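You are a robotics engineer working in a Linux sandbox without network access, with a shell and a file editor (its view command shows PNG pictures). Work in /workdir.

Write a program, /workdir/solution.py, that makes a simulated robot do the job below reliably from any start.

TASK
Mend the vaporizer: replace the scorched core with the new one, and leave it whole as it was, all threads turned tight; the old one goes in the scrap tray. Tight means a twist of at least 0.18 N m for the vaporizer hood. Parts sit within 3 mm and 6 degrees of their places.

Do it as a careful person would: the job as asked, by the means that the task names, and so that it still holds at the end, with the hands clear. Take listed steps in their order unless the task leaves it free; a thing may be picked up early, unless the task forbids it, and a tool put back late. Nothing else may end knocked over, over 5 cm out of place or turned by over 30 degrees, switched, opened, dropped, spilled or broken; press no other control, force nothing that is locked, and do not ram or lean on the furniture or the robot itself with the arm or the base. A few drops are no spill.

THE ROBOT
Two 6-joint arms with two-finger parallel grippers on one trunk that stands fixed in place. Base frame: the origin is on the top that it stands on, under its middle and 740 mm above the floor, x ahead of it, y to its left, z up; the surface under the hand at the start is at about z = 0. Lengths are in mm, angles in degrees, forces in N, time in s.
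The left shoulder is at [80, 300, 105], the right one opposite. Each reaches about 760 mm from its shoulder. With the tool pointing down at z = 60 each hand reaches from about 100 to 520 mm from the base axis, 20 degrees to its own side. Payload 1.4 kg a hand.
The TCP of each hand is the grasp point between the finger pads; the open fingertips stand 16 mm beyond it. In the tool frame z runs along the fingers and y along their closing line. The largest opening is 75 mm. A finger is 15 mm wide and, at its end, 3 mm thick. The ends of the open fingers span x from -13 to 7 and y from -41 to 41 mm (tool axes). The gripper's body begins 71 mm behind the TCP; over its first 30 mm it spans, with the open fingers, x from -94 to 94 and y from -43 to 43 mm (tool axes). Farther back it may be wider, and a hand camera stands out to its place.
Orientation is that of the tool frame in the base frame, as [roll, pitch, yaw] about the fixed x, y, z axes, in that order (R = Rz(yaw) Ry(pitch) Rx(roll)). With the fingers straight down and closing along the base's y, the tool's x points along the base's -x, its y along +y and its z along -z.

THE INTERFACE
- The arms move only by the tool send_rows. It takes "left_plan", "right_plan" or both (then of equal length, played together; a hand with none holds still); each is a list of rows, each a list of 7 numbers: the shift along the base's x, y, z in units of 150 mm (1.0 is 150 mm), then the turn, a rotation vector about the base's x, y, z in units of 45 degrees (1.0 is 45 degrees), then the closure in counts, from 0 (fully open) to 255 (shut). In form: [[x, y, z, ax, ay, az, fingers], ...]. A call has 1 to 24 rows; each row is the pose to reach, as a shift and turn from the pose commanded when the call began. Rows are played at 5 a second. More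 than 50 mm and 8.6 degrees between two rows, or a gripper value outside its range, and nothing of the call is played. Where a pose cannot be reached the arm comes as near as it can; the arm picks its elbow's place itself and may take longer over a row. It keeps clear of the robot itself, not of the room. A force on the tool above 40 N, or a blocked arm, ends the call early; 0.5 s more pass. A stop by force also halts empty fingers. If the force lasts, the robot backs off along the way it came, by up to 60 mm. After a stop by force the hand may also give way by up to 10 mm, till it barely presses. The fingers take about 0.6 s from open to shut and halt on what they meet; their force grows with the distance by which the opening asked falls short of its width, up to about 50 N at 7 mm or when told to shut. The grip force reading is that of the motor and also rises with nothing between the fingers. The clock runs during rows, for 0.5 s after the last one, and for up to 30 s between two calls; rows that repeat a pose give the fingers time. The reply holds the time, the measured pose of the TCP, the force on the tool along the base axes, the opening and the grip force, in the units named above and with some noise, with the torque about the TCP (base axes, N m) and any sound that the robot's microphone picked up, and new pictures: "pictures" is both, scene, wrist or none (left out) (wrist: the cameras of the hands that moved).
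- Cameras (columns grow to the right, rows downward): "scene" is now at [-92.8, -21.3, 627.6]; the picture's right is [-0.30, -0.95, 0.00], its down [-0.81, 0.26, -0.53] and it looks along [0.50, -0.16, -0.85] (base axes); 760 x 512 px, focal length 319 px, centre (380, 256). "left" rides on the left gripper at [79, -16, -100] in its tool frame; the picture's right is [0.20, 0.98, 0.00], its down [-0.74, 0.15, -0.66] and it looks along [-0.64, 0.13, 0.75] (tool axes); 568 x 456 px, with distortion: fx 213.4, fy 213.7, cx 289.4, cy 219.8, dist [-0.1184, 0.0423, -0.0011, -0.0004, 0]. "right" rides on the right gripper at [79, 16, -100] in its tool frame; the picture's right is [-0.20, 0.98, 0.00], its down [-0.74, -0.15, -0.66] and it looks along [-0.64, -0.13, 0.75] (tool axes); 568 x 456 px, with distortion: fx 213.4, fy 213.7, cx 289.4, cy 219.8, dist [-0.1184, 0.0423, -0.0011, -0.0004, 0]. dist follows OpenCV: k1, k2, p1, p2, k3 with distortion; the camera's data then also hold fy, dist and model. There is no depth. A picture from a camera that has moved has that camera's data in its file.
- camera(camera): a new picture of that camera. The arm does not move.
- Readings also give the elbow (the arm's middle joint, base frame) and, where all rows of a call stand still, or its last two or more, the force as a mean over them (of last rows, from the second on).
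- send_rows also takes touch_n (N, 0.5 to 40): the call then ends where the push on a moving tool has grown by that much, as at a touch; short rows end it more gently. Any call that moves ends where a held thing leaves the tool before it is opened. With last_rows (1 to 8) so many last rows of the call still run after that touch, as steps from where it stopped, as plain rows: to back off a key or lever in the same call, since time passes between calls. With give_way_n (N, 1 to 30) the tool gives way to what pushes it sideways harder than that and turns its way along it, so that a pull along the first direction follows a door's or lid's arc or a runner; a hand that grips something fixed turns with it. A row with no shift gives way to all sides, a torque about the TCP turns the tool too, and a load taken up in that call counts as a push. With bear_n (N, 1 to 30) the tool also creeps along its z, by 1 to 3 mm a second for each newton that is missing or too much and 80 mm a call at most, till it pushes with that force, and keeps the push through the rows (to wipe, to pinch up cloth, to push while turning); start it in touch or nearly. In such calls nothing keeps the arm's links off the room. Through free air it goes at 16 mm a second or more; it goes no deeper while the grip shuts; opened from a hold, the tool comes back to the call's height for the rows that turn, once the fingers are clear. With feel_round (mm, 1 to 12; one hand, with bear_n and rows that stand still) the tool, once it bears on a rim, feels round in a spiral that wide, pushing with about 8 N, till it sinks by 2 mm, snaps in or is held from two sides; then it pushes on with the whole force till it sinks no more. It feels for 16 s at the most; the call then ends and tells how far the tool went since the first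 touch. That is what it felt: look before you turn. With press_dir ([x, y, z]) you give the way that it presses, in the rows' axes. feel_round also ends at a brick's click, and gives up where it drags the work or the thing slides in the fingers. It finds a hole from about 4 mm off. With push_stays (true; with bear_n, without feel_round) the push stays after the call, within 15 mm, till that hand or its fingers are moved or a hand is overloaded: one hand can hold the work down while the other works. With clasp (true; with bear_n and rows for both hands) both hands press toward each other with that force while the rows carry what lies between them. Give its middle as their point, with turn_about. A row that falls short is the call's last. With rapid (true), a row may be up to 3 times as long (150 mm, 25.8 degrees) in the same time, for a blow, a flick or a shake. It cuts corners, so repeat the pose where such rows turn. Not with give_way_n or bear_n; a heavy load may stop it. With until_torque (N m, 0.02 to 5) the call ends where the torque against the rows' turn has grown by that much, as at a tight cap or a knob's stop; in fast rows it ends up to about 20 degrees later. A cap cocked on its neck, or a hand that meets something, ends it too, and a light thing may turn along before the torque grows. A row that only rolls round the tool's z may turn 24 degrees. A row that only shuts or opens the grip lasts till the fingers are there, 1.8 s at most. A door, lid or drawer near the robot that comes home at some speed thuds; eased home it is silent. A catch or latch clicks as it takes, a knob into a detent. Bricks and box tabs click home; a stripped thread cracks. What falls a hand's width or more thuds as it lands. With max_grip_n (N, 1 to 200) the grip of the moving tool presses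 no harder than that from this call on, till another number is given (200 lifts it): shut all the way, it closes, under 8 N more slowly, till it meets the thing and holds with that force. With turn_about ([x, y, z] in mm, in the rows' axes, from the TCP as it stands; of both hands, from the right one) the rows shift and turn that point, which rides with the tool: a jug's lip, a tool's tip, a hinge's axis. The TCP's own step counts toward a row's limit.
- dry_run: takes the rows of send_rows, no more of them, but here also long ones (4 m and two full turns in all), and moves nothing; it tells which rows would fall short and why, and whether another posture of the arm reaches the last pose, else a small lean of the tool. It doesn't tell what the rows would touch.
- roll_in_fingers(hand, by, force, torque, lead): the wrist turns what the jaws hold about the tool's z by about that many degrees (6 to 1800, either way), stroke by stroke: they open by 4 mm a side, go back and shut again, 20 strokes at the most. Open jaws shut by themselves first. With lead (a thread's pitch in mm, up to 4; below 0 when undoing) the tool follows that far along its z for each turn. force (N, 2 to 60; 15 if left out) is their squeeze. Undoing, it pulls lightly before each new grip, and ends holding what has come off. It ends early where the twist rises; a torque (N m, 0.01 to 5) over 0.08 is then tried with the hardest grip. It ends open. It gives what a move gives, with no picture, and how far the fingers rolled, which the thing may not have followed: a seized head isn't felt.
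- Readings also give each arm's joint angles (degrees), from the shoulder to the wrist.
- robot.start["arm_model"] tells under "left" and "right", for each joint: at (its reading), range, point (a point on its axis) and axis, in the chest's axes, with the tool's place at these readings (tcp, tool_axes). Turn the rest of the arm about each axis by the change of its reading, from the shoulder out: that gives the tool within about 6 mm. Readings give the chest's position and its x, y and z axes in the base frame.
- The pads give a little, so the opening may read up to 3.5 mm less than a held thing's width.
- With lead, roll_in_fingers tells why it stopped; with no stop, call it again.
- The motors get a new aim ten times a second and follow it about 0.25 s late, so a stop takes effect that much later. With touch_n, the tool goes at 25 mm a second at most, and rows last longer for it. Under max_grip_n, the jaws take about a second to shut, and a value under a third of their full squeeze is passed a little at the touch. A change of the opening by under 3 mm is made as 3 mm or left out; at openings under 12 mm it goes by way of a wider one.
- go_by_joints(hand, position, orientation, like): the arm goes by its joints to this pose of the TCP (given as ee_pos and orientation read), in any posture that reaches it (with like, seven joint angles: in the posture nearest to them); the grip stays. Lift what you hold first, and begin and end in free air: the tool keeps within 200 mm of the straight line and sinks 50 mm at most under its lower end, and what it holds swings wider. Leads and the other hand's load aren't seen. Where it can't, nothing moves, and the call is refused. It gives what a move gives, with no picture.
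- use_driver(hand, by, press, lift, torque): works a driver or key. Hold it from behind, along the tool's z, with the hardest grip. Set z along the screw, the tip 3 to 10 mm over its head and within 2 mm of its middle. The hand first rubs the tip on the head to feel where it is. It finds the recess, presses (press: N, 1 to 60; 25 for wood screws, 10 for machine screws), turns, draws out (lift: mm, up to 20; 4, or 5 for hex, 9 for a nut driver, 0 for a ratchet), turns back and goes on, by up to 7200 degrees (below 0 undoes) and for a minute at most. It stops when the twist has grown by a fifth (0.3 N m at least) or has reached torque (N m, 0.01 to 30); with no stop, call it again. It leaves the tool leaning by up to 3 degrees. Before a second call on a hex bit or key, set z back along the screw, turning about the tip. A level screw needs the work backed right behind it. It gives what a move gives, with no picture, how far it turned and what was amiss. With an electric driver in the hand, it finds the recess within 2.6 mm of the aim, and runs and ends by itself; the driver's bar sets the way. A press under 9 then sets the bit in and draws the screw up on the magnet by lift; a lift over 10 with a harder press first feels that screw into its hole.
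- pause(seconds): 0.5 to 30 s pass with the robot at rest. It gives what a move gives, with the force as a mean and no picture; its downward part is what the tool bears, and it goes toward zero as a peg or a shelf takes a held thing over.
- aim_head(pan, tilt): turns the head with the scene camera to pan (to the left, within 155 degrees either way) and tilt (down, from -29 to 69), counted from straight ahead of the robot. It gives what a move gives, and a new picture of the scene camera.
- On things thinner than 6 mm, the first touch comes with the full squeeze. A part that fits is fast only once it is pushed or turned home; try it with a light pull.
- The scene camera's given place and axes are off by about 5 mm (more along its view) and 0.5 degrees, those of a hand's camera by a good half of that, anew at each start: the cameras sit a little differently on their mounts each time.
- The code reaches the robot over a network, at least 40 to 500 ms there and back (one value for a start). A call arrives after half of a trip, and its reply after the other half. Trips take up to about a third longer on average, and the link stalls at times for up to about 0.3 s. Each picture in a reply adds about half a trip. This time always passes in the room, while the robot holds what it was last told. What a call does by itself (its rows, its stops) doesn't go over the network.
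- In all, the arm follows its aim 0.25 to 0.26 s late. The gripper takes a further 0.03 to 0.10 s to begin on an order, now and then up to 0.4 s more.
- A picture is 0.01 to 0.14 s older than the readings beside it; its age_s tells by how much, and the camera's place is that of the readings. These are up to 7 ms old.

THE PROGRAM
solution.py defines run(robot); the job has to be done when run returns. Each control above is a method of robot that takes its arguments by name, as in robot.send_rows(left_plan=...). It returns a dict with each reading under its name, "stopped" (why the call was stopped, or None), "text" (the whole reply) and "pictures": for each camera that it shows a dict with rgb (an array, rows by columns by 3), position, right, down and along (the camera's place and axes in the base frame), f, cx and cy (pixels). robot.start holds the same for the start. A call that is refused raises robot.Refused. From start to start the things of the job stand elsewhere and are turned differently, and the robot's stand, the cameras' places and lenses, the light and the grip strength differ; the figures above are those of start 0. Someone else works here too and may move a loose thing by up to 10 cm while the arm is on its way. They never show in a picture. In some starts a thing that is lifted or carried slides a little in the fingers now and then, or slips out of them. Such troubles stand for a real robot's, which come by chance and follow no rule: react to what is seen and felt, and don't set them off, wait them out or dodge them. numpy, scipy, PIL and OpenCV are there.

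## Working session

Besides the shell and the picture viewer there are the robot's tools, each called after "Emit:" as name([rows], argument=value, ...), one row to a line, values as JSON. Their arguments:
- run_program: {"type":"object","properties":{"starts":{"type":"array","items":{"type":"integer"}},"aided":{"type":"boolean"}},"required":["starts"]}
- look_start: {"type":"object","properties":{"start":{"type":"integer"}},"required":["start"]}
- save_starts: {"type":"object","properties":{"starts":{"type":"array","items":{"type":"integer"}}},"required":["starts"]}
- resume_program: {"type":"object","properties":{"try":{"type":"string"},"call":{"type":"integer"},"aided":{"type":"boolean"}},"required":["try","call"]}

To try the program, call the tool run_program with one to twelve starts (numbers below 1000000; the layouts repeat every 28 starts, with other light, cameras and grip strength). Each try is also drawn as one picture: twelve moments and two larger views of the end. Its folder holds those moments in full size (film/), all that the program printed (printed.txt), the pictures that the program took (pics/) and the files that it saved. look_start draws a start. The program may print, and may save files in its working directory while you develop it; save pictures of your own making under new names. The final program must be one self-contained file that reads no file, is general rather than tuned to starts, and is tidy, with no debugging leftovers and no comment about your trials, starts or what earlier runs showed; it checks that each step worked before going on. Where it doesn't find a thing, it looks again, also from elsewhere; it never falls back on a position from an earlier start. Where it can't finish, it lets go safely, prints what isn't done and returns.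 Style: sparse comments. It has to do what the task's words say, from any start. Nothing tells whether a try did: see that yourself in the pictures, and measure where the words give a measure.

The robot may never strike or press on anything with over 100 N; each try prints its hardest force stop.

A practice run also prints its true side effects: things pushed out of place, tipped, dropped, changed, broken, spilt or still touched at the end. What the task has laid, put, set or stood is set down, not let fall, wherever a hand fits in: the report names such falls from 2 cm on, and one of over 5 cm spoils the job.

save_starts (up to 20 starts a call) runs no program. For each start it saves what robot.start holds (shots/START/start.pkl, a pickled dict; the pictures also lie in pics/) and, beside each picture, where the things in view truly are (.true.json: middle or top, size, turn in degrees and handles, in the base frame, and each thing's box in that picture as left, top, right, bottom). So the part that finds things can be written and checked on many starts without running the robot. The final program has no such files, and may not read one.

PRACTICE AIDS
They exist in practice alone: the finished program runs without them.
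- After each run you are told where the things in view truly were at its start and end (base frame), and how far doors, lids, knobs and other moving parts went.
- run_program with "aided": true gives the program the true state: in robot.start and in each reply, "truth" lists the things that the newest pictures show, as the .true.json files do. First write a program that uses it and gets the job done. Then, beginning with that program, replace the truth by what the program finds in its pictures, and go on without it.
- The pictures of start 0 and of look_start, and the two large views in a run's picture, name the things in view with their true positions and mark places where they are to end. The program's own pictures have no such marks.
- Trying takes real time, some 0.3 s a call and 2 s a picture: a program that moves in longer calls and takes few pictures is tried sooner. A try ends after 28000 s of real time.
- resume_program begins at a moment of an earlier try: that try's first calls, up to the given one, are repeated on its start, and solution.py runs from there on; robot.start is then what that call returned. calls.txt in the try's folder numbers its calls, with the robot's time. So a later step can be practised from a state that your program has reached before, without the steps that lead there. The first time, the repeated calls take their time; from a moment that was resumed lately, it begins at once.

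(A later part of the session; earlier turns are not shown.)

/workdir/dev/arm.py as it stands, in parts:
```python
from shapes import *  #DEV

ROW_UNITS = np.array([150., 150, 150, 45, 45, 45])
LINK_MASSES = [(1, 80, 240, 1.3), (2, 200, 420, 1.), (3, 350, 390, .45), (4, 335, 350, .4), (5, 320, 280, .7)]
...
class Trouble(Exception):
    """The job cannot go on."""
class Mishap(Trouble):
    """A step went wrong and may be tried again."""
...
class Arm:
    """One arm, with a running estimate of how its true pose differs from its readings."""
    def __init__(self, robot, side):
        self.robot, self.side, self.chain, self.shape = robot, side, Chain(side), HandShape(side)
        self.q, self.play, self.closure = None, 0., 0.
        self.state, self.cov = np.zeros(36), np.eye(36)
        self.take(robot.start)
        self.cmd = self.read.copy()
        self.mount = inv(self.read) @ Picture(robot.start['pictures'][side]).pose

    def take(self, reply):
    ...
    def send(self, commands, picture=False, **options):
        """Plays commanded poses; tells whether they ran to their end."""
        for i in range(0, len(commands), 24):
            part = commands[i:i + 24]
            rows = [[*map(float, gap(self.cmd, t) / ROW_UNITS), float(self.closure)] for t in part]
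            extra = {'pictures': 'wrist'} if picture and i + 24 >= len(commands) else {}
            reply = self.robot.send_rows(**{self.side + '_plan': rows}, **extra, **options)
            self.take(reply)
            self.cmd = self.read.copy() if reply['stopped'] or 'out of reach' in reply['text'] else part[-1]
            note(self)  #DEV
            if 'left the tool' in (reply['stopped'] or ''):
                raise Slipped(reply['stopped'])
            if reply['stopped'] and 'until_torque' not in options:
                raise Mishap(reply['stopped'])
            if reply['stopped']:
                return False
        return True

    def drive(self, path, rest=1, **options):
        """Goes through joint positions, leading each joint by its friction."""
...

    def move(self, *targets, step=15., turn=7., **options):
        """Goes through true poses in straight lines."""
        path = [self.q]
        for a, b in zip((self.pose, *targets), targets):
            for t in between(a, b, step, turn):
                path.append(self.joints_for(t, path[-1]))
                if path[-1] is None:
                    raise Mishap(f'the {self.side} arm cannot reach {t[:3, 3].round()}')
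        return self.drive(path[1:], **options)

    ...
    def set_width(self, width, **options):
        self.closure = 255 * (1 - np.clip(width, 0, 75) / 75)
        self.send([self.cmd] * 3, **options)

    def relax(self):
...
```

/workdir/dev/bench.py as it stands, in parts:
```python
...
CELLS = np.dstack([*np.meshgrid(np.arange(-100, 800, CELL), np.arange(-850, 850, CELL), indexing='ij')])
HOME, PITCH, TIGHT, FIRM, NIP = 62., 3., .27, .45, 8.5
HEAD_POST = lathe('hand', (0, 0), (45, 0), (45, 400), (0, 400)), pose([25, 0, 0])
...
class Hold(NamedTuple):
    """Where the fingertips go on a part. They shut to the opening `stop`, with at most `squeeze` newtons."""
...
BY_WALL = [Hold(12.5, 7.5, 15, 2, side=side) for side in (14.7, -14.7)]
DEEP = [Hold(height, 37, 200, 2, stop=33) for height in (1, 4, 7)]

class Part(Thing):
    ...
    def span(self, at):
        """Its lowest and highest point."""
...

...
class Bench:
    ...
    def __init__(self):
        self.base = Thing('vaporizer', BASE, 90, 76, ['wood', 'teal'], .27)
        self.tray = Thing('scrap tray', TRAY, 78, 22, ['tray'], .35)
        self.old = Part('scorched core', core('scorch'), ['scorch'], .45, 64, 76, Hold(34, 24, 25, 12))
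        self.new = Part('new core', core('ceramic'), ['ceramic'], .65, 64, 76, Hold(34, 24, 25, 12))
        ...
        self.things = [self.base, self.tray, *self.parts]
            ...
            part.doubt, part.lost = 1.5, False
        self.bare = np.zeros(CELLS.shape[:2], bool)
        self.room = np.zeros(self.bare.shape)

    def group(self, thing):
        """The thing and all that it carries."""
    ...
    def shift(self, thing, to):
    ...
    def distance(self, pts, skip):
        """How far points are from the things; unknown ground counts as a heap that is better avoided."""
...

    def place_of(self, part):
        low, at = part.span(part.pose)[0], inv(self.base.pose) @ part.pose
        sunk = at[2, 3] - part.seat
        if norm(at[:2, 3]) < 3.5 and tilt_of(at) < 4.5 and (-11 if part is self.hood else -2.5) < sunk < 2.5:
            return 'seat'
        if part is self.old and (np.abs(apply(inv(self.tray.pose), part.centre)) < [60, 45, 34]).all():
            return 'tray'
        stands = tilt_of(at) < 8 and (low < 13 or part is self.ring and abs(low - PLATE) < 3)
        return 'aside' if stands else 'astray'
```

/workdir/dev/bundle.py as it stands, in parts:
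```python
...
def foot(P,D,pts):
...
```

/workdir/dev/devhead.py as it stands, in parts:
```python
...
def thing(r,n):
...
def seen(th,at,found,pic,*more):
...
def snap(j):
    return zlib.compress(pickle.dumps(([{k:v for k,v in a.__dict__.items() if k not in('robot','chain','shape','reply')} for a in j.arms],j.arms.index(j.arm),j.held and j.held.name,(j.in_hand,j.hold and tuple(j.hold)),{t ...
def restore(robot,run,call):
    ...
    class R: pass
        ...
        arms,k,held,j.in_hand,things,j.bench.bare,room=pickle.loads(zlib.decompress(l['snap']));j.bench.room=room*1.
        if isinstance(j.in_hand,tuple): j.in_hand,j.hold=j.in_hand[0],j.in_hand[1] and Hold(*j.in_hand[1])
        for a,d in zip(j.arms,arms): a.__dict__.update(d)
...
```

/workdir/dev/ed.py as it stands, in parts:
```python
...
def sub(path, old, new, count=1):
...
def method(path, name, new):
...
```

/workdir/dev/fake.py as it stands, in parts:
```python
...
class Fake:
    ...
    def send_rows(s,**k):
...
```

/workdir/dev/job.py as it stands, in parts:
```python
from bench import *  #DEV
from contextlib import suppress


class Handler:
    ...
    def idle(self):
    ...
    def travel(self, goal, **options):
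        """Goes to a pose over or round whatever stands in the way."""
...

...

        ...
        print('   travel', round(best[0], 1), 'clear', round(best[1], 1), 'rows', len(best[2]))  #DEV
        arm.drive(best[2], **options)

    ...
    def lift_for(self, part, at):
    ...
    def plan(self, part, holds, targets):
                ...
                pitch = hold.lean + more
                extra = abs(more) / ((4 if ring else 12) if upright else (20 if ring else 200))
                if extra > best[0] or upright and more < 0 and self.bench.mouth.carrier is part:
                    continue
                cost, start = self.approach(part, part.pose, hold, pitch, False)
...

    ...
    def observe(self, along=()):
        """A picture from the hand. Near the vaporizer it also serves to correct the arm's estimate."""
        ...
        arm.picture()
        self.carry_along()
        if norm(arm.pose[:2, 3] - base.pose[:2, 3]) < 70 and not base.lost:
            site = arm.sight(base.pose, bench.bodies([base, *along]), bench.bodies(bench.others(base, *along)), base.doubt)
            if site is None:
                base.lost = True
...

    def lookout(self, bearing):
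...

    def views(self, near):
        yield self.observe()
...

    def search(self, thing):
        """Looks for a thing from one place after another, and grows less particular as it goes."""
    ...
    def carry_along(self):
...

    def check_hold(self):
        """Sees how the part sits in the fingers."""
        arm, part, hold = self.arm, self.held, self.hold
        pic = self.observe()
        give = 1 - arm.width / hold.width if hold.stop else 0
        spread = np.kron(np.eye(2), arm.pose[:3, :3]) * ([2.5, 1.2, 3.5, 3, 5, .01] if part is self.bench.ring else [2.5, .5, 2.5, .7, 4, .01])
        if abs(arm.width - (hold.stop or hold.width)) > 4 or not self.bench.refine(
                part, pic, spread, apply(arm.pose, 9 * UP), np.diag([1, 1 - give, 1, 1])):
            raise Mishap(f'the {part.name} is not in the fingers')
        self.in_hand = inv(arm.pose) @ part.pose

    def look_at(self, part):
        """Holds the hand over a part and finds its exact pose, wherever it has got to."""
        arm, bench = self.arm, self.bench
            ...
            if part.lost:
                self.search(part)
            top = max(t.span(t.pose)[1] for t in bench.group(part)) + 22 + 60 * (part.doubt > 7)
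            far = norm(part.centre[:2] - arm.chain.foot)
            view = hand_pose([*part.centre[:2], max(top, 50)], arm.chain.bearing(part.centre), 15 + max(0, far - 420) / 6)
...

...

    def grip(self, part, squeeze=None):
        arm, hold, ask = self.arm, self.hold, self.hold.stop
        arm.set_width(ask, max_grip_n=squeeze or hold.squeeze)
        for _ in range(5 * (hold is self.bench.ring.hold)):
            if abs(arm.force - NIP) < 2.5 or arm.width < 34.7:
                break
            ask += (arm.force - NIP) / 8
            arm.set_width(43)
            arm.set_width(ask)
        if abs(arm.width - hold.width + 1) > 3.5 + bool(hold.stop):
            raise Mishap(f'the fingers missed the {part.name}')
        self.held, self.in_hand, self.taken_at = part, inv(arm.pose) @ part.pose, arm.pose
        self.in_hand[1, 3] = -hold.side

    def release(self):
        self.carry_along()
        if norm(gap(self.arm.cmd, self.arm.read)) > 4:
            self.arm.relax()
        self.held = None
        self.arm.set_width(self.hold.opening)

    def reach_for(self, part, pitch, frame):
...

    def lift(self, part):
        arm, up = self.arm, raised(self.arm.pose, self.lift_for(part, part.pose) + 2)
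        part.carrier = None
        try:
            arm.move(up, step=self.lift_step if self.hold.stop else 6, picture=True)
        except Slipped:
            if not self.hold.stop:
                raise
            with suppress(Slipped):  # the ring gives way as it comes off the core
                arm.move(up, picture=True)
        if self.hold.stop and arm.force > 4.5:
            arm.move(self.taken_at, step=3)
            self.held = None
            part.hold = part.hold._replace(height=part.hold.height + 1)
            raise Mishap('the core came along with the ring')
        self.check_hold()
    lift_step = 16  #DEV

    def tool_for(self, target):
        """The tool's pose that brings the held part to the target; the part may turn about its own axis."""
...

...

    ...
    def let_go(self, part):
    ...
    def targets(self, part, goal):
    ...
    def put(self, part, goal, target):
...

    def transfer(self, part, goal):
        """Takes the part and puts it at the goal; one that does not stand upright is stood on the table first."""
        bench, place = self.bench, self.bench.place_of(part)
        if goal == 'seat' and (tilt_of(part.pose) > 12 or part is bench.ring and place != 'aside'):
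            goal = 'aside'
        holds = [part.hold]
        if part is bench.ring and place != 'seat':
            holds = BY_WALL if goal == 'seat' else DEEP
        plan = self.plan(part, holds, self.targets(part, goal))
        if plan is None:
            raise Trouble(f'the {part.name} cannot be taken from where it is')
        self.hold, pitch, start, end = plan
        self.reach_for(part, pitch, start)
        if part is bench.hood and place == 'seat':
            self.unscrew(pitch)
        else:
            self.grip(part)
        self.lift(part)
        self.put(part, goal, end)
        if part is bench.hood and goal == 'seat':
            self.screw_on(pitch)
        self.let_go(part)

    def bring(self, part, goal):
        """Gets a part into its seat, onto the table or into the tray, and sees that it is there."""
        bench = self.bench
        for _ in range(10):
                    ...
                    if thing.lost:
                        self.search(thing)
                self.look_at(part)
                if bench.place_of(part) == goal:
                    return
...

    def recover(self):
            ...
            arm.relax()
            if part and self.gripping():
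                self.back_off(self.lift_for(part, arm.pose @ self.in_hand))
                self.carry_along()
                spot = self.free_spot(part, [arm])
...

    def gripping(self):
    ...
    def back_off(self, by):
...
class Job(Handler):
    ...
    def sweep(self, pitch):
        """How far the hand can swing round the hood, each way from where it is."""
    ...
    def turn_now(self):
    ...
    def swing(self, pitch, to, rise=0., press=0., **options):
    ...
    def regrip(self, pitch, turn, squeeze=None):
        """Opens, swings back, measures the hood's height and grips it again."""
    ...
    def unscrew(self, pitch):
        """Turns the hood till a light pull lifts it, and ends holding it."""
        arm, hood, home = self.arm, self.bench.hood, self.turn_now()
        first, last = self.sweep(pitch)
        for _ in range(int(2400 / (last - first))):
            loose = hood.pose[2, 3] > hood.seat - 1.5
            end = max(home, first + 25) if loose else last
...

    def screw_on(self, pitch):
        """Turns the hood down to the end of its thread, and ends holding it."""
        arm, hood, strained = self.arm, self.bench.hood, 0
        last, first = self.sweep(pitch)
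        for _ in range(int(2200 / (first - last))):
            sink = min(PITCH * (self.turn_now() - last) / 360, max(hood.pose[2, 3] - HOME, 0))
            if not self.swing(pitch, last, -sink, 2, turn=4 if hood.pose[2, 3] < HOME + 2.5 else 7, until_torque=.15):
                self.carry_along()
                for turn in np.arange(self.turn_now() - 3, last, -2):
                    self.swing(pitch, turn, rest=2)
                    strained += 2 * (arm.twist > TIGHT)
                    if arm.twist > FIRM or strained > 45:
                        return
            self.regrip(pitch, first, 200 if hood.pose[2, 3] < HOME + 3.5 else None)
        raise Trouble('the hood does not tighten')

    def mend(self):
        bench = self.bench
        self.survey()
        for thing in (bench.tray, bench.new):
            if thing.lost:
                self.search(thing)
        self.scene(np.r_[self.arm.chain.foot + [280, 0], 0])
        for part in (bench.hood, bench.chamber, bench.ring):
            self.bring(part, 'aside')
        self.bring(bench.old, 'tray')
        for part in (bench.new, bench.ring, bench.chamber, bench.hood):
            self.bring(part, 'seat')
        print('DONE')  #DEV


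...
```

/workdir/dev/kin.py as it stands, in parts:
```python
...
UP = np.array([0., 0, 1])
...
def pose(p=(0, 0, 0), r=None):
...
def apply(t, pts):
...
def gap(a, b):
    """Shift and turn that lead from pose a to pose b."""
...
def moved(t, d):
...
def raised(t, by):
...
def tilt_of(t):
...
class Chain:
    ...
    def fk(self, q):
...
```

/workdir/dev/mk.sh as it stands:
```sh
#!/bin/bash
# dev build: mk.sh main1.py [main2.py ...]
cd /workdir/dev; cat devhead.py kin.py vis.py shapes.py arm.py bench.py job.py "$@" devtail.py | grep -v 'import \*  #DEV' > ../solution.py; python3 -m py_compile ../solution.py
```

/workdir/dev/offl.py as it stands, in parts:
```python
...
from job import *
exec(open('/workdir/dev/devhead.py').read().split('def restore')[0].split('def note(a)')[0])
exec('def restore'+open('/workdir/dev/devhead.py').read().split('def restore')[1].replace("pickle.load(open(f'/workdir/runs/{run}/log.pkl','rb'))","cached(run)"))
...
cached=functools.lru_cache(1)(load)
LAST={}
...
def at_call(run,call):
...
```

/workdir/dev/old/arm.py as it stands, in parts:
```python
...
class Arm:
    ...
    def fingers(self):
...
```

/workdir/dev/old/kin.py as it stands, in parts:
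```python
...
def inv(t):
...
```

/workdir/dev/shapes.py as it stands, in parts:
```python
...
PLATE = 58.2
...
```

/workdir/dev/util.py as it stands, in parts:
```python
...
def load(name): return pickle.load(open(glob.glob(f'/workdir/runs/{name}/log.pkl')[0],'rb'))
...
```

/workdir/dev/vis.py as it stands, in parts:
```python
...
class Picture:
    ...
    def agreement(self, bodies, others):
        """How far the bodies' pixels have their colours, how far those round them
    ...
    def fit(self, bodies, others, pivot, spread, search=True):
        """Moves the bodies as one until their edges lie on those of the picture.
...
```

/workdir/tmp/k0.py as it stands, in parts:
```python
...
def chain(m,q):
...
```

```bash
cd /workdir/dev; mkdir -p old/v26; cp arm.py bench.py job.py vis.py old/v26/; cat > ../tmp/e1.py <<'E'
from ed import *
sub('arm.py',"self.q, self.play, self.closure = None, 0., 0.","self.q, self.play, self.closure, self.unsure = None, 0., 0., .5")
sub('arm.py',"""            reply = self.robot.send_rows(**{self.side + '_plan': rows}, **extra, **options)
            self.take(reply)
            self.cmd = self.read.copy() if reply['stopped'] or 'out of reach' in reply['text'] else part[-1]
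""","""            try:
                reply = self.robot.send_rows(**{self.side + '_plan': rows}, **extra, **options)
            except self.robot.Refused as refusal:
                raise Mishap(refusal) from refusal
            self.take(reply)
            self.cmd = part[-1]
            if reply['stopped'] or 'out of reach' in reply['text']:
                self.cmd, self.unsure = self.read.copy(), .9
""")
sub('arm.py',"""    def move(self, *targets""",'''    def fly(self, path, **options):
        """Drives through free air. Where the arm comes to rest tells what it is commanded to, which a stop leaves open."""
        self.drive(path, **options)
        if len(path) > 2:
            print('   resid', round(self.unsure, 2), gap(self.chain.fk(path[-1]), self.read))  #DEV
            self.cmd = moved(self.cmd, self.unsure * gap(self.chain.fk(path[-1]), self.read).clip(-8, 8))
            self.unsure = max(.15, self.unsure / (1 + self.unsure))

    def move(self, *targets''')
sub('arm.py',"""        self.send([self.cmd] * 3, **options)
""","""        with suppress(Slipped):
            self.send([self.cmd] * 3, **options)
""")
sub('arm.py',"from shapes import *  #DEV\n","from shapes import *  #DEV\nfrom contextlib import suppress\n")
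sub('job.py',"from contextlib import suppress\n","")
sub('job.py',"arm.drive(best[2], **options)","arm.fly(best[2], **options)")
sub('bench.py',"HOME, PITCH, TIGHT, FIRM, NIP = 62., 3., .27, .45, 8.5","HOME, PITCH, TIGHT, FIRM = 62., 3., .27, .45")
sub('bench.py',"stop=33) for height","stop=34) for height")
sub('bench.py',"        self.bare = np.zeros(CELLS.shape[:2], bool)\n","        self.tight = True\n        self.bare = np.zeros(CELLS.shape[:2], bool)\n")
method('bench.py','refine','''
    def refine(self, thing, pic, spread, pivot=None, squash=np.eye(4), drops=(0,)):
        """Fits a thing to the picture near where it is thought to be, or that much lower; tells whether it is there."""
        others, fits = pic.hand + self.bodies(self.others(*self.group(thing))), []
        bodies = thing.bodies(thing.pose @ squash) + self.bodies(self.group(thing)[1:])
        for drop in drops:
            lower = [(shape, raised(t, -drop)) for shape, t in bodies]
            motion, found, _ = pic.fit(lower, others, thing.centre if pivot is None else pivot, spread)
            own, rim, _ = pic.agreement([(shape, motion @ t) for shape, t in lower], others)
            fits.append((found * own * rim * (.9 if drop else 1), found, motion @ raised(thing.pose, -drop)))
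        _, found, at = max(fits, key=lambda fit: fit[0])
        self.fits = fits  #DEV
        seen(thing, at, found, pic)  #DEV
        if found > .45:
            self.shift(thing, at)
        return found > .45
''')
method('bench.py','place_of','''
    def place_of(self, part):
        low, at = part.span(part.pose)[0], inv(self.base.pose) @ part.pose
        off, proud = norm(at[:2, 3]), at[2, 3] - part.seat
        if part is self.hood and off < 8 and tilt_of(at) < 8 and proud < 5:
            return 'seat' if self.tight else 'thread'
        if off < 4 and tilt_of(at) < 5 and -6 < proud < 3:
            return 'seat'
        if part is self.old and (np.abs(apply(inv(self.tray.pose), part.centre)) < [60, 45, 34]).all():
            return 'tray'
        stands = tilt_of(at) < 8 and (low < 13 or part is self.ring and abs(low - PLATE) < 3)
        return 'aside' if stands else 'astray'
''')
method('job.py','check_hold','''
    def check_hold(self):
        """Sees how the part sits in the fingers."""
        arm, part, hold = self.arm, self.held, self.hold
        pic, tips = self.observe(), apply(arm.pose, [9 * UP, 16 * UP])
        squash = np.diag([1, arm.width / hold.width if hold.stop else 1, 1, 1])
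        spread = [2.5, 1.2, 3.5, 3, 5, .01] if part is self.bench.ring else [2.5, .5, 2.5, .7, 4, .01]
        if (abs(arm.width - (hold.stop or hold.width)) > 4
                or not self.bench.refine(part, pic, np.kron(np.eye(2), arm.pose[:3, :3]) * spread, tips[0], squash, (0, 7, 14))
                or part.shapes[0].distance(apply(inv(part.pose), tips)).min() > 4):
            raise Mishap(f'the {part.name} is not in the fingers')
        self.in_hand = inv(arm.pose) @ part.pose
''')
method('job.py','grip','''
    def grip(self, part, squeeze=None):
        arm, hold = self.arm, self.hold
        arm.set_width(hold.stop, max_grip_n=squeeze or hold.squeeze)
        if hold.stop:
            self.ease_grip(hold.stop)
        if abs(arm.width - hold.width + 1) > 3.5 + bool(hold.stop):
            raise Mishap(f'the fingers missed the {part.name}')
        self.held, self.in_hand = part, inv(arm.pose) @ part.pose
        self.in_hand[1, 3] = -hold.side

    def ease_grip(self, opening):
        """Tries openings till the ring is only just nipped; from a harder grip it springs away."""
        arm = self.arm
        for most in (11.5, 13, 17, 23, 30):
            if arm.force < most and (arm.force > 4.5 or arm.width < 34.2):
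                return
            opening = min(arm.width - .9, 35.2) if 4.5 < arm.force < 40 else opening - .6
            arm.set_width(43)
            arm.set_width(opening)
''')
sub('job.py',"    lift_step = 16  #DEV\n","")
method('job.py','lift','''
    def lift(self, part):
        arm, start, soft = self.arm, self.arm.pose, bool(self.hold.stop)
        up = raised(start, self.lift_for(part, part.pose) + 2)
        part.carrier = None
        try:
            arm.move(up, step=10 if soft else 6, picture=True)
        except Slipped:
            if not soft:
                raise
            with suppress(Slipped):  # the ring gives way as it comes off the core
                arm.move(up, picture=True)
        if arm.force > 4.5 if soft else arm.pose[2, 3] < up[2, 3] - 14:
            arm.move(start, step=3)
            self.release()
            part.hold = part.hold._replace(height=part.hold.height + soft)
            raise Mishap(f'something came along with the {part.name}')
        self.check_hold()
''')
sub('job.py',"((4 if ring else 12) if upright else (20 if ring else 200))\n","((4 if ring else 12) if upright else (20 if ring else 200))\n                extra += 1.5 * (hold.height - holds[0].height)\n")
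method('job.py','transfer','''
    def transfer(self, part, goal):
        """Takes the part and puts it at the goal, or else stands it where it can be taken better."""
        bench, place = self.bench, self.bench.place_of(part)
        awkward = tilt_of(part.pose) > 12 and part is not bench.mouth or part is bench.ring and place != 'aside'
        for goal in dict.fromkeys(['aside' if goal == 'seat' and awkward else goal, 'aside']):
            holds = [part.hold] if part is not bench.ring or place == 'seat' else BY_WALL if goal == 'seat' else DEEP
            plan = self.plan(part, holds, self.targets(part, goal))
            if plan:
                break
        else:
            raise Trouble(f'the {part.name} cannot be taken from where it is')
        self.hold, pitch, start, end = plan
        self.reach_for(part, pitch, start)
        threaded = part is bench.hood and place in ('seat', 'thread')
        if threaded and goal != 'seat':
            self.unscrew(pitch)
        else:
            self.grip(part)
        if not (threaded and goal == 'seat'):
            self.lift(part)
            self.put(part, goal, end)
        if part is bench.hood and goal == 'seat':
            self.screw_on(pitch)
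        self.let_go(part)
''')
sub('job.py',"""                        self.search(thing)
                self.look_at(part)""","""                        self.search(thing)
                    self.make_way(thing.centre)
                self.look_at(part)""")
sub('job.py',"""                self.search(part)
            top =""","""                self.search(part)
            self.make_way(part.centre)
            top =""")
sub('job.py',"""    def views(self""",'''    def withdraw(self):
        self.travel(self.lookout(25 * np.sign(self.arm.chain.foot[1])))

    def make_way(self, spot):
        """Takes the idle hand away if it is near the spot."""
        if norm(self.idle.pose[:3, 3] - spot) < 230:
            self.arm = self.idle
            try:
                self.withdraw()
            finally:
                self.arm = self.idle

    def views(self''')
sub('job.py',"""            if part and self.gripping():
                self.back_off(self.lift_for(part, arm.pose @ self.in_hand))
""","""            self.carry_along()
            if part and self.gripping() and self.bench.place_of(part) not in ('seat', 'thread'):
                self.back_off(self.lift_for(part, part.pose))
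""")
sub('job.py',"""        first, last = self.sweep(pitch)
        for _ in range(int(2400""","""        first, last = self.sweep(pitch)
        self.bench.tight = False
        for _ in range(int(2400""")
method('job.py','screw_on','''
    def screw_on(self, pitch):
        """Turns the hood down till it is tight; one that binds too early is taken off again."""
        self.turn_down(pitch)
        self.bench.tight = self.bench.hood.pose[2, 3] < HOME + 3
        print('>> TIGHT', self.bench.hood.pose[2, 3], self.arm.twist)  #DEV
        if not self.bench.tight:
            self.unscrew(pitch)
            raise Mishap('the hood binds on its thread')

    def turn_down(self, pitch):
        arm, hood, strained = self.arm, self.bench.hood, 0
        last, first = self.sweep(pitch)
        for _ in range(int(2200 / (first - last))):
            sink = min(PITCH * (self.turn_now() - last) / 360, max(hood.pose[2, 3] - HOME, 0))
            if not self.swing(pitch, last, -sink, 2, turn=4 if hood.pose[2, 3] < HOME + 2.5 else 7, until_torque=.15):
                self.carry_along()
                for turn in np.arange(self.turn_now() - 3, last, -2):
                    self.swing(pitch, turn, rest=2)
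                    strained += 2 * (arm.twist > TIGHT)
                    if arm.twist > FIRM or strained > 45:
                        return
            self.regrip(pitch, first, 200 if hood.pose[2, 3] < HOME + 3.5 else None)
        raise Mishap('the hood does not tighten')
''')
sub('job.py',"(bench.new, bench.ring, bench.chamber, bench.hood):\n            self.bring(part, 'seat')\n","(bench.new, bench.ring, bench.chamber, bench.cap, bench.hood, bench.mouth):\n            self.bring(part, 'seat')\n        self.withdraw()\n")
sub('devhead.py',"(j.in_hand,j.hold and tuple(j.hold))","(j.in_hand,j.hold and tuple(j.hold),j.bench.tight)")
sub('devhead.py',"j.in_hand,j.hold=j.in_hand[0],j.in_hand[1] and Hold(*j.in_hand[1])","j.in_hand,j.hold,j.bench.tight=j.in_hand[0],j.in_hand[1] and Hold(*j.in_hand[1]),(j.in_hand+(False,))[2]")
E
../py ../tmp/e1.py; cat > ../tmp/c1.py <<'E'
from offl import *
import time
for run in sys.argv[1:]:
    F=pickle.load(open(f'/workdir/runs/{run}/fits.pkl','rb'));st,L=cached(run);n=0;t0=time.time()
    for f in F:
        if f['more'] or not L[f['call']-1]['held'] or not f['truth']: continue
        j,l,pic=at_call(run,f['call']);LAST.clear();n+=1
        with contextlib.redirect_stdout(None):
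            try: j.check_hold();ok=True
            except Mishap: ok=False
        if not LAST: continue
        p=j.held;c=lambda at:apply(at,UP*p.height/2)
        if norm(c(LAST['at'])-c(f['at']))>1.2 or ok!=(f['found']>.45):
            print(run,f['call'],p.name,ok,'old z err',round(c(f['at'])[2]-f['truth']['centre'][2],1),round(f['found'],2),'new',round(c(LAST['at'])[2]-f['truth']['centre'][2],1),np.array([x[:2] for x in j.bench.fits]).ravel())
    print(run,n,time.time()-t0)
E
(../py ../tmp/c1.py 026_start10{0,2,4,6} > ../tmp/o1 2>&1 &  ../py ../tmp/c1.py 026_start10{1,3,5,8} > ../tmp/o2 2>&1; wait); cat ../tmp/o1 ../tmp/o2
```

```text
026_start100 25 4.772888422012329
MOVED desk vaporizer [202.0, 192.0, 38.0] [358.0, 262.0, 38.0] -75.0 -60.0
MOVED scrap tray [211.0, -86.0, 11.0] [441.0, -81.0, 11.0] -4.0 -106.0
MOVED leaflet [471.0, 573.0, 133.0] [587.0, 554.0, 133.0] -78.0 -94.0
026_start102 30 5.877162456512451
MOVED desk vaporizer [358.0, 262.0, 38.0] [337.0, -125.0, 38.0] -60.0 -143.0
MOVED leaflet [587.0, 554.0, 133.0] [591.0, 107.0, 133.0] -94.0 -91.0
MOVED scrap tray [441.0, -81.0, 11.0] [184.0, -427.0, 11.0] -106.0 -153.0
026_start104 134 seal ring False old z err 27.8 0.05 new -0.3 [0.   0.05 0.01 0.11 0.63 0.95]
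026_start104 153 seal ring False old z err 25.9 0.08 new 0.4 [0.01 0.08 0.62 0.95 0.61 0.94]
026_start104 172 seal ring False old z err 23.9 0.08 new -0.3 [0.01 0.08 0.01 0.1  0.61 0.94]
026_start104 28 5.440526962280273
MOVED desk vaporizer [337.0, -125.0, 38.0] [305.0, -193.0, 38.0] -143.0 -89.0
MOVED scrap tray [184.0, -427.0, 11.0] [373.0, -370.0, 11.0] -153.0 -33.0
MOVED leaflet [591.0, 107.0, 133.0] [572.0, 19.0, 133.0] -91.0 -94.0
026_start106 25 4.933123350143433
026_start101 173 seal ring False old z err 28.4 0.13 new 9.2 [0.01 0.13 0.03 0.21 0.43 0.76]
026_start101 268 seal ring False old z err 7.0 0.48 new 0.6 [0.23 0.48 0.21 0.48 0.23 0.51]
026_start101 271 seal ring False old z err -27.8 0.01 new -34.0 [0.   0.01 0.   0.01 0.   0.01]
026_start101 31 5.902373790740967
MOVED desk vaporizer [349.0, -135.0, 38.0] [294.0, -165.0, 38.0] -107.0 -123.0
MOVED scrap tray [262.0, -385.0, 11.0] [372.0, -387.0, 11.0] 27.0 70.0
MOVED leaflet [590.0, -6.0, 133.0] [541.0, 148.0, 133.0] -91.0 -81.0
026_start103 178 seal ring False old z err -18.0 0.1 new -28.9 [0.   0.1  0.   0.11 0.01 0.07]
026_start103 188 seal ring False old z err -15.9 0.1 new -25.8 [0.   0.1  0.01 0.08 0.01 0.07]
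026_start103 29 6.077442407608032
MOVED desk vaporizer [294.0, -165.0, 38.0] [247.0, 272.0, 38.0] -123.0 -133.0
MOVED scrap tray [372.0, -387.0, 11.0] [339.0, -127.0, 11.0] 70.0 -56.0
MOVED leaflet [541.0, 148.0, 133.0] [515.0, 480.0, 133.0] -81.0 -106.0
026_start105 25 4.831549882888794
MOVED desk vaporizer [246.0, 272.0, 38.0] [271.0, -125.0, 38.0] -133.0 -76.0
MOVED scrap tray [339.0, -127.0, 11.0] [465.0, -516.0, 11.0] -56.0 -121.0
MOVED leaflet [515.0, 480.0, 133.0] [516.0, 16.0, 133.0] -106.0 -103.0
026_start108 97 seal ring False old z err 29.7 0.1 new 7.8 [0.01 0.1  0.54 0.86 0.56 0.88]
026_start108 26 5.246124505996704
```

```bash
cd /workdir/dev
./mk.sh
```

```text
(no output)
```

Emit:
run_program(starts=[112,113,114,115,116,117,118,119,120,121,122,123], aided=true)

```text
start 112: the program ran to its end; ended at 621 s after 181 calls; force stops 0; side effects: none; picture: runs/027_start112/film.png
truly, at the start (base frame, mm): desk vaporizer middle [279.0, -105.0, 38.0], turned -161.0 degrees; new core middle [371.0, -286.0, 20.0], turned 101.0 degrees; mouthpiece middle [279.0, -105.0, 173.0], turned -161.0 degrees; vaporizer hood middle [279.0, -105.0, 110.0], turned -161.0 degrees; scrap tray inside top [445.0, -443.0, 4.0], turned -128.0 degrees; scrap tray middle [445.0, -443.0, 11.0], turned -128.0 degrees; tissue box middle [620.0, -380.0, 63.0], turned -71.0 degrees; leaflet middle [541.0, 87.0, 133.0], turned -86.0 degrees; vape box middle [620.0, -590.0, 11.0], turned -56.0 degrees
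truly, at the end (base frame, mm): desk vaporizer middle [279.0, -105.0, 38.0], turned -161.0 degrees; mouthpiece middle [278.0, -105.0, 173.0], turned -137.0 degrees; vaporizer hood middle [279.0, -105.0, 110.0], turned -137.0 degrees; scorched core middle [445.0, -444.0, 24.0], turned 136.0 degrees; scrap tray inside top [445.0, -443.0, 4.0], turned -128.0 degrees; leaflet middle [541.0, 87.0, 133.0], turned -86.0 degrees; scrap tray middle [445.0, -443.0, 11.0], turned -128.0 degrees; tissue box middle [620.0, -380.0, 63.0], turned -71.0 degrees
cpu 83 DONE

start 113: the program ran to its end; ended at 407 s after 140 calls; force stops 0; side effects: none; picture: runs/027_start113/film.png
truly, at the start (base frame, mm): desk vaporizer middle [286.0, -140.0, 38.0], turned -153.0 degrees; new core middle [401.0, -274.0, 20.0], turned -57.0 degrees; mouthpiece middle [286.0, -140.0, 173.0], turned -153.0 degrees; vaporizer hood middle [286.0, -140.0, 110.0], turned -153.0 degrees; scrap tray inside top [417.0, -390.0, 4.0], turned 7.0 degrees; scrap tray middle [417.0, -390.0, 11.0], turned 7.0 degrees; leaflet middle [562.0, 132.0, 133.0], turned -70.0 degrees; tissue box middle [670.0, -430.0, 63.0], turned -71.0 degrees
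truly, at the end (base frame, mm): desk vaporizer middle [286.0, -140.0, 38.0], turned -153.0 degrees; new core middle [286.0, -141.0, 85.0], turned -27.0 degrees; seal ring middle [286.0, -141.0, 92.0], turned 168.0 degrees; herb chamber middle [260.0, -313.0, 17.0], turned 169.0 degrees; screen cap middle [259.0, -313.0, 36.0], turned 170.0 degrees; mouthpiece middle [194.0, -8.0, 111.0], turned -98.0 degrees; vaporizer hood middle [194.0, -8.0, 48.0], turned -98.0 degrees; scorched core middle [419.0, -388.0, 24.0], turned 157.0 degrees; scrap tray inside top [417.0, -390.0, 4.0], turned 7.0 degrees; leaflet middle [562.0, 132.0, 133.0], turned -70.0 degrees; tissue box middle [679.0, -423.0, 63.0], turned -78.0 degrees
cpu 68 MISHAP the right arm cannot reach [  50. -364.  260.] | MISHAP the right arm cannot reach [  50. -364.  260.] | MISHAP the right arm cannot reach [  50. -364.  260.] | MISHAP the right arm cannot reach [  50. -364.  260.] | MISHAP the right arm cannot reach [  50. -364.  260.] | MISHAP the right arm cannot reach [  50. -364.  260.] | <run_path>.Trouble: the herb chamber could not be brought to the seat

start 114: the program ran to its end; ended at 600 s after 188 calls; force stops 0; side effects: none; picture: runs/027_start114/film.png
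truly, at the start (base frame, mm): desk vaporizer middle [403.0, 181.0, 38.0], turned -105.0 degrees; new core middle [259.0, 128.0, 20.0], turned -161.0 degrees; mouthpiece middle [403.0, 181.0, 173.0], turned -105.0 degrees; vaporizer hood middle [403.0, 181.0, 110.0], turned -105.0 degrees; scrap tray inside top [348.0, -134.0, 4.0], turned -134.0 degrees; scrap tray middle [348.0, -134.0, 11.0], turned -134.0 degrees; leaflet middle [614.0, 415.0, 133.0], turned -86.0 degrees; vape box middle [670.0, -340.0, 11.0], turned -56.0 degrees; tissue box middle [670.0, -130.0, 63.0], turned -71.0 degrees
truly, at the end (base frame, mm): desk vaporizer middle [403.0, 182.0, 38.0], turned -105.0 degrees; mouthpiece middle [403.0, 182.0, 173.0], turned -73.0 degrees; vaporizer hood middle [403.0, 182.0, 110.0], turned -84.0 degrees; scorched core middle [355.0, -132.0, 24.0], turned -141.0 degrees; scrap tray inside top [348.0, -134.0, 4.0], turned -134.0 degrees; scrap tray middle [348.0, -134.0, 11.0], turned -134.0 degrees; leaflet middle [614.0, 415.0, 133.0], turned -86.0 degrees
cpu 86 DONE

start 115: the program ran to its end; ended at 397 s after 152 calls; force stops 0; side effects: none; picture: runs/027_start115/film.png
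truly, at the start (base frame, mm): desk vaporizer middle [290.0, -146.0, 38.0], turned -114.0 degrees; new core middle [224.0, -322.0, 20.0], turned 88.0 degrees; mouthpiece middle [290.0, -146.0, 173.0], turned -114.0 degrees; vaporizer hood middle [290.0, -146.0, 110.0], turned -114.0 degrees; scrap tray inside top [344.0, -415.0, 4.0], turned -166.0 degrees; scrap tray middle [344.0, -415.0, 11.0], turned -166.0 degrees; leaflet middle [529.0, 103.0, 133.0], turned -85.0 degrees; tissue box middle [670.0, -430.0, 63.0], turned -71.0 degrees
truly, at the end (base frame, mm): desk vaporizer middle [290.0, -145.0, 38.0], turned -114.0 degrees; new core middle [224.0, -322.0, 20.0], turned 88.0 degrees; seal ring middle [337.0, -125.0, 63.0], turned 168.0 degrees; herb chamber middle [409.0, -246.0, 17.0], turned 141.0 degrees; screen cap middle [409.0, -246.0, 36.0], turned 141.0 degrees; mouthpiece middle [154.0, -79.0, 111.0], turned -49.0 degrees; vaporizer hood middle [154.0, -79.0, 48.0], turned -51.0 degrees; scorched core middle [344.0, -416.0, 24.0], turned -170.0 degrees; scrap tray middle [344.0, -415.0, 11.0], turned -166.0 degrees; leaflet middle [529.0, 103.0, 133.0], turned -85.0 degrees
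cpu 64 MISHAP the fingers missed the new core | MISHAP the fingers missed the new core | MISHAP the fingers missed the new core | MISHAP the fingers missed the new core | MISHAP the fingers missed the new core | MISHAP the fingers missed the new core | <run_path>.Trouble: the new core could not be brought to the seat

start 116: the program ran to its end; ended at 605 s after 221 calls; force stops 0; side effects: none; picture: runs/027_start116/film.png
truly, at the start (base frame, mm): desk vaporizer middle [182.0, -177.0, 38.0], turned -78.0 degrees; new core middle [315.0, -31.0, 20.0], turned -176.0 degrees; mouthpiece middle [182.0, -177.0, 173.0], turned -78.0 degrees; vaporizer hood middle [182.0, -177.0, 110.0], turned -78.0 degrees; scrap tray inside top [230.0, -413.0, 4.0], turned -77.0 degrees; leaflet middle [529.0, 182.0, 133.0], turned -78.0 degrees; scrap tray middle [230.0, -413.0, 11.0], turned -77.0 degrees; tissue box middle [620.0, -380.0, 63.0], turned -71.0 degrees; vape box middle [620.0, -590.0, 11.0], turned -56.0 degrees
truly, at the end (base frame, mm): desk vaporizer middle [178.0, -181.0, 38.0], turned -82.0 degrees; mouthpiece middle [178.0, -182.0, 173.0], turned -60.0 degrees; vaporizer hood middle [178.0, -181.0, 110.0], turned -60.0 degrees; scorched core middle [229.0, -414.0, 24.0], turned -158.0 degrees; scrap tray inside top [230.0, -413.0, 4.0], turned -77.0 degrees; leaflet middle [529.0, 182.0, 133.0], turned -78.0 degrees; scrap tray middle [230.0, -413.0, 11.0], turned -77.0 degrees; tissue box middle [620.0, -380.0, 63.0], turned -71.0 degrees
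cpu 88 MISHAP something is in the way under the seal ring | WIGGLE new core 2.5 | MISHAP the vaporizer is not where it was | DONE

start 117: the program ran to its end; ended at 643 s after 193 calls; force stops 0; side effects: none; picture: runs/027_start117/film.png
truly, at the start (base frame, mm): desk vaporizer middle [247.0, -109.0, 38.0], turned -145.0 degrees; new core middle [405.0, -88.0, 20.0], turned -81.0 degrees; mouthpiece middle [247.0, -109.0, 173.0], turned -145.0 degrees; vaporizer hood middle [247.0, -109.0, 110.0], turned -145.0 degrees; scrap tray inside top [414.0, -356.0, 4.0], turned -108.0 degrees; scrap tray middle [414.0, -356.0, 11.0], turned -108.0 degrees; tissue box middle [670.0, -330.0, 63.0], turned -71.0 degrees; leaflet middle [585.0, 61.0, 133.0], turned -89.0 degrees; vape box middle [670.0, -540.0, 11.0], turned -56.0 degrees
truly, at the end (base frame, mm): desk vaporizer middle [247.0, -109.0, 38.0], turned -145.0 degrees; mouthpiece middle [247.0, -110.0, 173.0], turned -115.0 degrees; vaporizer hood middle [247.0, -109.0, 110.0], turned -120.0 degrees; scorched core middle [415.0, -358.0, 24.0], turned 160.0 degrees; scrap tray inside top [414.0, -356.0, 4.0], turned -108.0 degrees; scrap tray middle [414.0, -356.0, 11.0], turned -108.0 degrees; leaflet middle [585.0, 61.0, 133.0], turned -89.0 degrees; tissue box middle [670.0, -330.0, 63.0], turned -71.0 degrees
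cpu 83 DONE

start 118: the program ran to its end; ended at 637 s after 200 calls; force stops 0; side effects: none; picture: runs/027_start118/film.png
truly, at the start (base frame, mm): desk vaporizer middle [243.0, -171.0, 38.0], turned -132.0 degrees; mouthpiece middle [243.0, -171.0, 173.0], turned -132.0 degrees; vaporizer hood middle [243.0, -171.0, 110.0], turned -132.0 degrees; scrap tray inside top [464.0, -513.0, 4.0], turned -116.0 degrees; leaflet middle [495.0, 186.0, 133.0], turned -75.0 degrees; scrap tray middle [464.0, -513.0, 11.0], turned -116.0 degrees; tissue box middle [670.0, -430.0, 63.0], turned -71.0 degrees
truly, at the end (base frame, mm): desk vaporizer middle [243.0, -171.0, 38.0], turned -132.0 degrees; mouthpiece middle [243.0, -171.0, 173.0], turned -60.0 degrees; vaporizer hood middle [243.0, -171.0, 110.0], turned -60.0 degrees; scorched core middle [467.0, -511.0, 24.0], turned 164.0 degrees; scrap tray inside top [464.0, -513.0, 4.0], turned -116.0 degrees; leaflet middle [495.0, 186.0, 133.0], turned -75.0 degrees; scrap tray middle [464.0, -513.0, 11.0], turned -116.0 degrees; tissue box middle [670.0, -430.0, 63.0], turned -71.0 degrees
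cpu 102 MISHAP the seal ring is not in the fingers | MISHAP the seal ring is not in the fingers | DONE

start 119: the program ran to its end; ended at 622 s after 202 calls; force stops 0; side effects: none; picture: runs/027_start119/film.png
truly, at the start (base frame, mm): desk vaporizer middle [305.0, -177.0, 38.0], turned 9.0 degrees; new core middle [468.0, -396.0, 20.0], turned 54.0 degrees; mouthpiece middle [305.0, -177.0, 173.0], turned 9.0 degrees; vaporizer hood middle [305.0, -177.0, 110.0], turned 9.0 degrees; scrap tray inside top [541.0, -284.0, 4.0], turned 132.0 degrees; scrap tray middle [541.0, -284.0, 11.0], turned 132.0 degrees; leaflet middle [457.0, 68.0, 133.0], turned -49.0 degrees; tissue box middle [778.0, -184.0, 63.0], turned -26.0 degrees
truly, at the end (base frame, mm): desk vaporizer middle [305.0, -177.0, 38.0], turned 9.0 degrees; mouthpiece middle [305.0, -177.0, 173.0], turned 34.0 degrees; vaporizer hood middle [305.0, -177.0, 110.0], turned 34.0 degrees; scorched core middle [539.0, -285.0, 24.0], turned -16.0 degrees; scrap tray inside top [541.0, -284.0, 4.0], turned 132.0 degrees; leaflet middle [457.0, 68.0, 133.0], turned -49.0 degrees; scrap tray middle [541.0, -284.0, 11.0], turned 132.0 degrees
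cpu 86 MISHAP the seal ring is not in the fingers | DONE

start 120: the program ran to its end; ended at 573 s after 187 calls; force stops 0; side effects: none; picture: runs/027_start120/film.png
truly, at the start (base frame, mm): desk vaporizer middle [281.0, -132.0, 38.0], turned -93.0 degrees; new core middle [404.0, -218.0, 20.0], turned -66.0 degrees; mouthpiece middle [281.0, -132.0, 173.0], turned -93.0 degrees; vaporizer hood middle [281.0, -132.0, 110.0], turned -93.0 degrees; scrap tray inside top [457.0, -376.0, 4.0], turned -104.0 degrees; scrap tray middle [457.0, -376.0, 11.0], turned -104.0 degrees; tissue box middle [670.0, -330.0, 63.0], turned -71.0 degrees; leaflet middle [610.0, 51.0, 133.0], turned -97.0 degrees; vape box middle [670.0, -540.0, 11.0], turned -56.0 degrees
truly, at the end (base frame, mm): desk vaporizer middle [281.0, -132.0, 38.0], turned -93.0 degrees; mouthpiece middle [281.0, -132.0, 173.0], turned -65.0 degrees; vaporizer hood middle [281.0, -132.0, 110.0], turned -64.0 degrees; scorched core middle [459.0, -377.0, 24.0], turned -141.0 degrees; scrap tray inside top [457.0, -376.0, 4.0], turned -104.0 degrees; scrap tray middle [457.0, -376.0, 11.0], turned -104.0 degrees; leaflet middle [610.0, 51.0, 133.0], turned -97.0 degrees
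cpu 87 MISHAP the seal ring is not in the fingers | DONE

start 121: the program ran to its end; ended at 245 s after 76 calls; force stops 0; side effects: none; picture: runs/027_start121/film.png
truly, at the start (base frame, mm): desk vaporizer middle [305.0, -175.0, 38.0], turned -148.0 degrees; new core middle [394.0, -336.0, 20.0], turned -81.0 degrees; mouthpiece middle [305.0, -175.0, 173.0], turned -148.0 degrees; vaporizer hood middle [305.0, -175.0, 110.0], turned -148.0 degrees; scrap tray inside top [341.0, -503.0, 4.0], turned 113.0 degrees; scrap tray middle [341.0, -503.0, 11.0], turned 113.0 degrees; leaflet middle [605.0, -122.0, 133.0], turned -84.0 degrees; tissue box middle [670.0, -530.0, 63.0], turned -71.0 degrees
truly, at the end (base frame, mm): desk vaporizer middle [305.0, -175.0, 38.0], turned -148.0 degrees; new core middle [394.0, -336.0, 20.0], turned -81.0 degrees; seal ring middle [306.0, -176.0, 101.0], turned -148.0 degrees; herb chamber middle [268.0, -346.0, 17.0], turned 154.0 degrees; screen cap middle [268.0, -346.0, 36.0], turned 154.0 degrees; mouthpiece middle [213.0, -45.0, 111.0], turned -88.0 degrees; vaporizer hood middle [214.0, -46.0, 48.0], turned -89.0 degrees; scorched core middle [306.0, -176.0, 85.0], turned -148.0 degrees; scrap tray inside top [341.0, -503.0, 4.0], turned 113.0 degrees; leaflet middle [605.0, -122.0, 133.0], turned -84.0 degrees; scrap tray middle [341.0, -503.0, 11.0], turned 113.0 degrees
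cpu 37 MISHAP the seal ring is not in the fingers | <run_path>.Trouble: the seal ring cannot be taken from where it is

start 122: the program ran to its end; ended at 421 s after 150 calls; force stops 0; side effects: none; picture: runs/027_start122/film.png
truly, at the start (base frame, mm): desk vaporizer middle [217.0, 198.0, 38.0], turned -86.0 degrees; new core middle [404.0, -52.0, 20.0], turned 82.0 degrees; mouthpiece middle [217.0, 198.0, 173.0], turned -86.0 degrees; vaporizer hood middle [217.0, 198.0, 110.0], turned -86.0 degrees; scrap tray inside top [439.0, -228.0, 4.0], turned -87.0 degrees; scrap tray middle [439.0, -228.0, 11.0], turned -87.0 degrees; leaflet middle [599.0, 279.0, 133.0], turned -87.0 degrees; vape box middle [670.0, -340.0, 11.0], turned -56.0 degrees; tissue box middle [670.0, -130.0, 63.0], turned -71.0 degrees
truly, at the end (base frame, mm): desk vaporizer middle [217.0, 198.0, 38.0], turned -86.0 degrees; new core middle [404.0, -52.0, 20.0], turned 82.0 degrees; seal ring middle [253.0, 164.0, 63.0], turned -88.0 degrees; herb chamber middle [373.0, 212.0, 17.0], turned -88.0 degrees; screen cap middle [372.0, 212.0, 36.0], turned -88.0 degrees; mouthpiece middle [225.0, 33.0, 111.0], turned -86.0 degrees; vaporizer hood middle [225.0, 33.0, 48.0], turned -88.0 degrees; scorched core middle [216.0, 199.0, 85.0], turned -86.0 degrees; scrap tray inside top [439.0, -228.0, 4.0], turned -87.0 degrees; scrap tray middle [439.0, -228.0, 11.0], turned -87.0 degrees; leaflet middle [599.0, 279.0, 133.0], turned -87.0 degrees
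cpu 69 MISHAP the fingers missed the scorched core | MISHAP the fingers missed the scorched core | MISHAP the fingers missed the scorched core | MISHAP the fingers missed the scorched core | MISHAP the fingers missed the scorched core | MISHAP the fingers missed the scorched core | <run_path>.Trouble: the scorched core could not be brought to the tray

start 123: the program ran to its end; ended at 635 s after 192 calls; force stops 0; side effects: none; picture: runs/027_start123/film.png
truly, at the start (base frame, mm): desk vaporizer middle [293.0, -172.0, 38.0], turned -41.0 degrees; new core middle [274.0, -307.0, 20.0], turned -104.0 degrees; mouthpiece middle [293.0, -172.0, 173.0], turned -41.0 degrees; vaporizer hood middle [293.0, -172.0, 110.0], turned -41.0 degrees; scrap tray inside top [344.0, -490.0, 4.0], turned 53.0 degrees; scrap tray middle [344.0, -490.0, 11.0], turned 53.0 degrees; leaflet middle [590.0, 15.0, 133.0], turned -94.0 degrees; tissue box middle [670.0, -530.0, 63.0], turned -71.0 degrees
truly, at the end (base frame, mm): desk vaporizer middle [292.0, -172.0, 38.0], turned -41.0 degrees; mouthpiece middle [292.0, -171.0, 173.0], turned 11.0 degrees; vaporizer hood middle [292.0, -172.0, 110.0], turned 11.0 degrees; scorched core middle [347.0, -491.0, 24.0], turned -101.0 degrees; scrap tray inside top [344.0, -490.0, 4.0], turned 53.0 degrees; scrap tray middle [344.0, -490.0, 11.0], turned 53.0 degrees; leaflet middle [590.0, 15.0, 133.0], turned -94.0 degrees
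cpu 84 DONE
```

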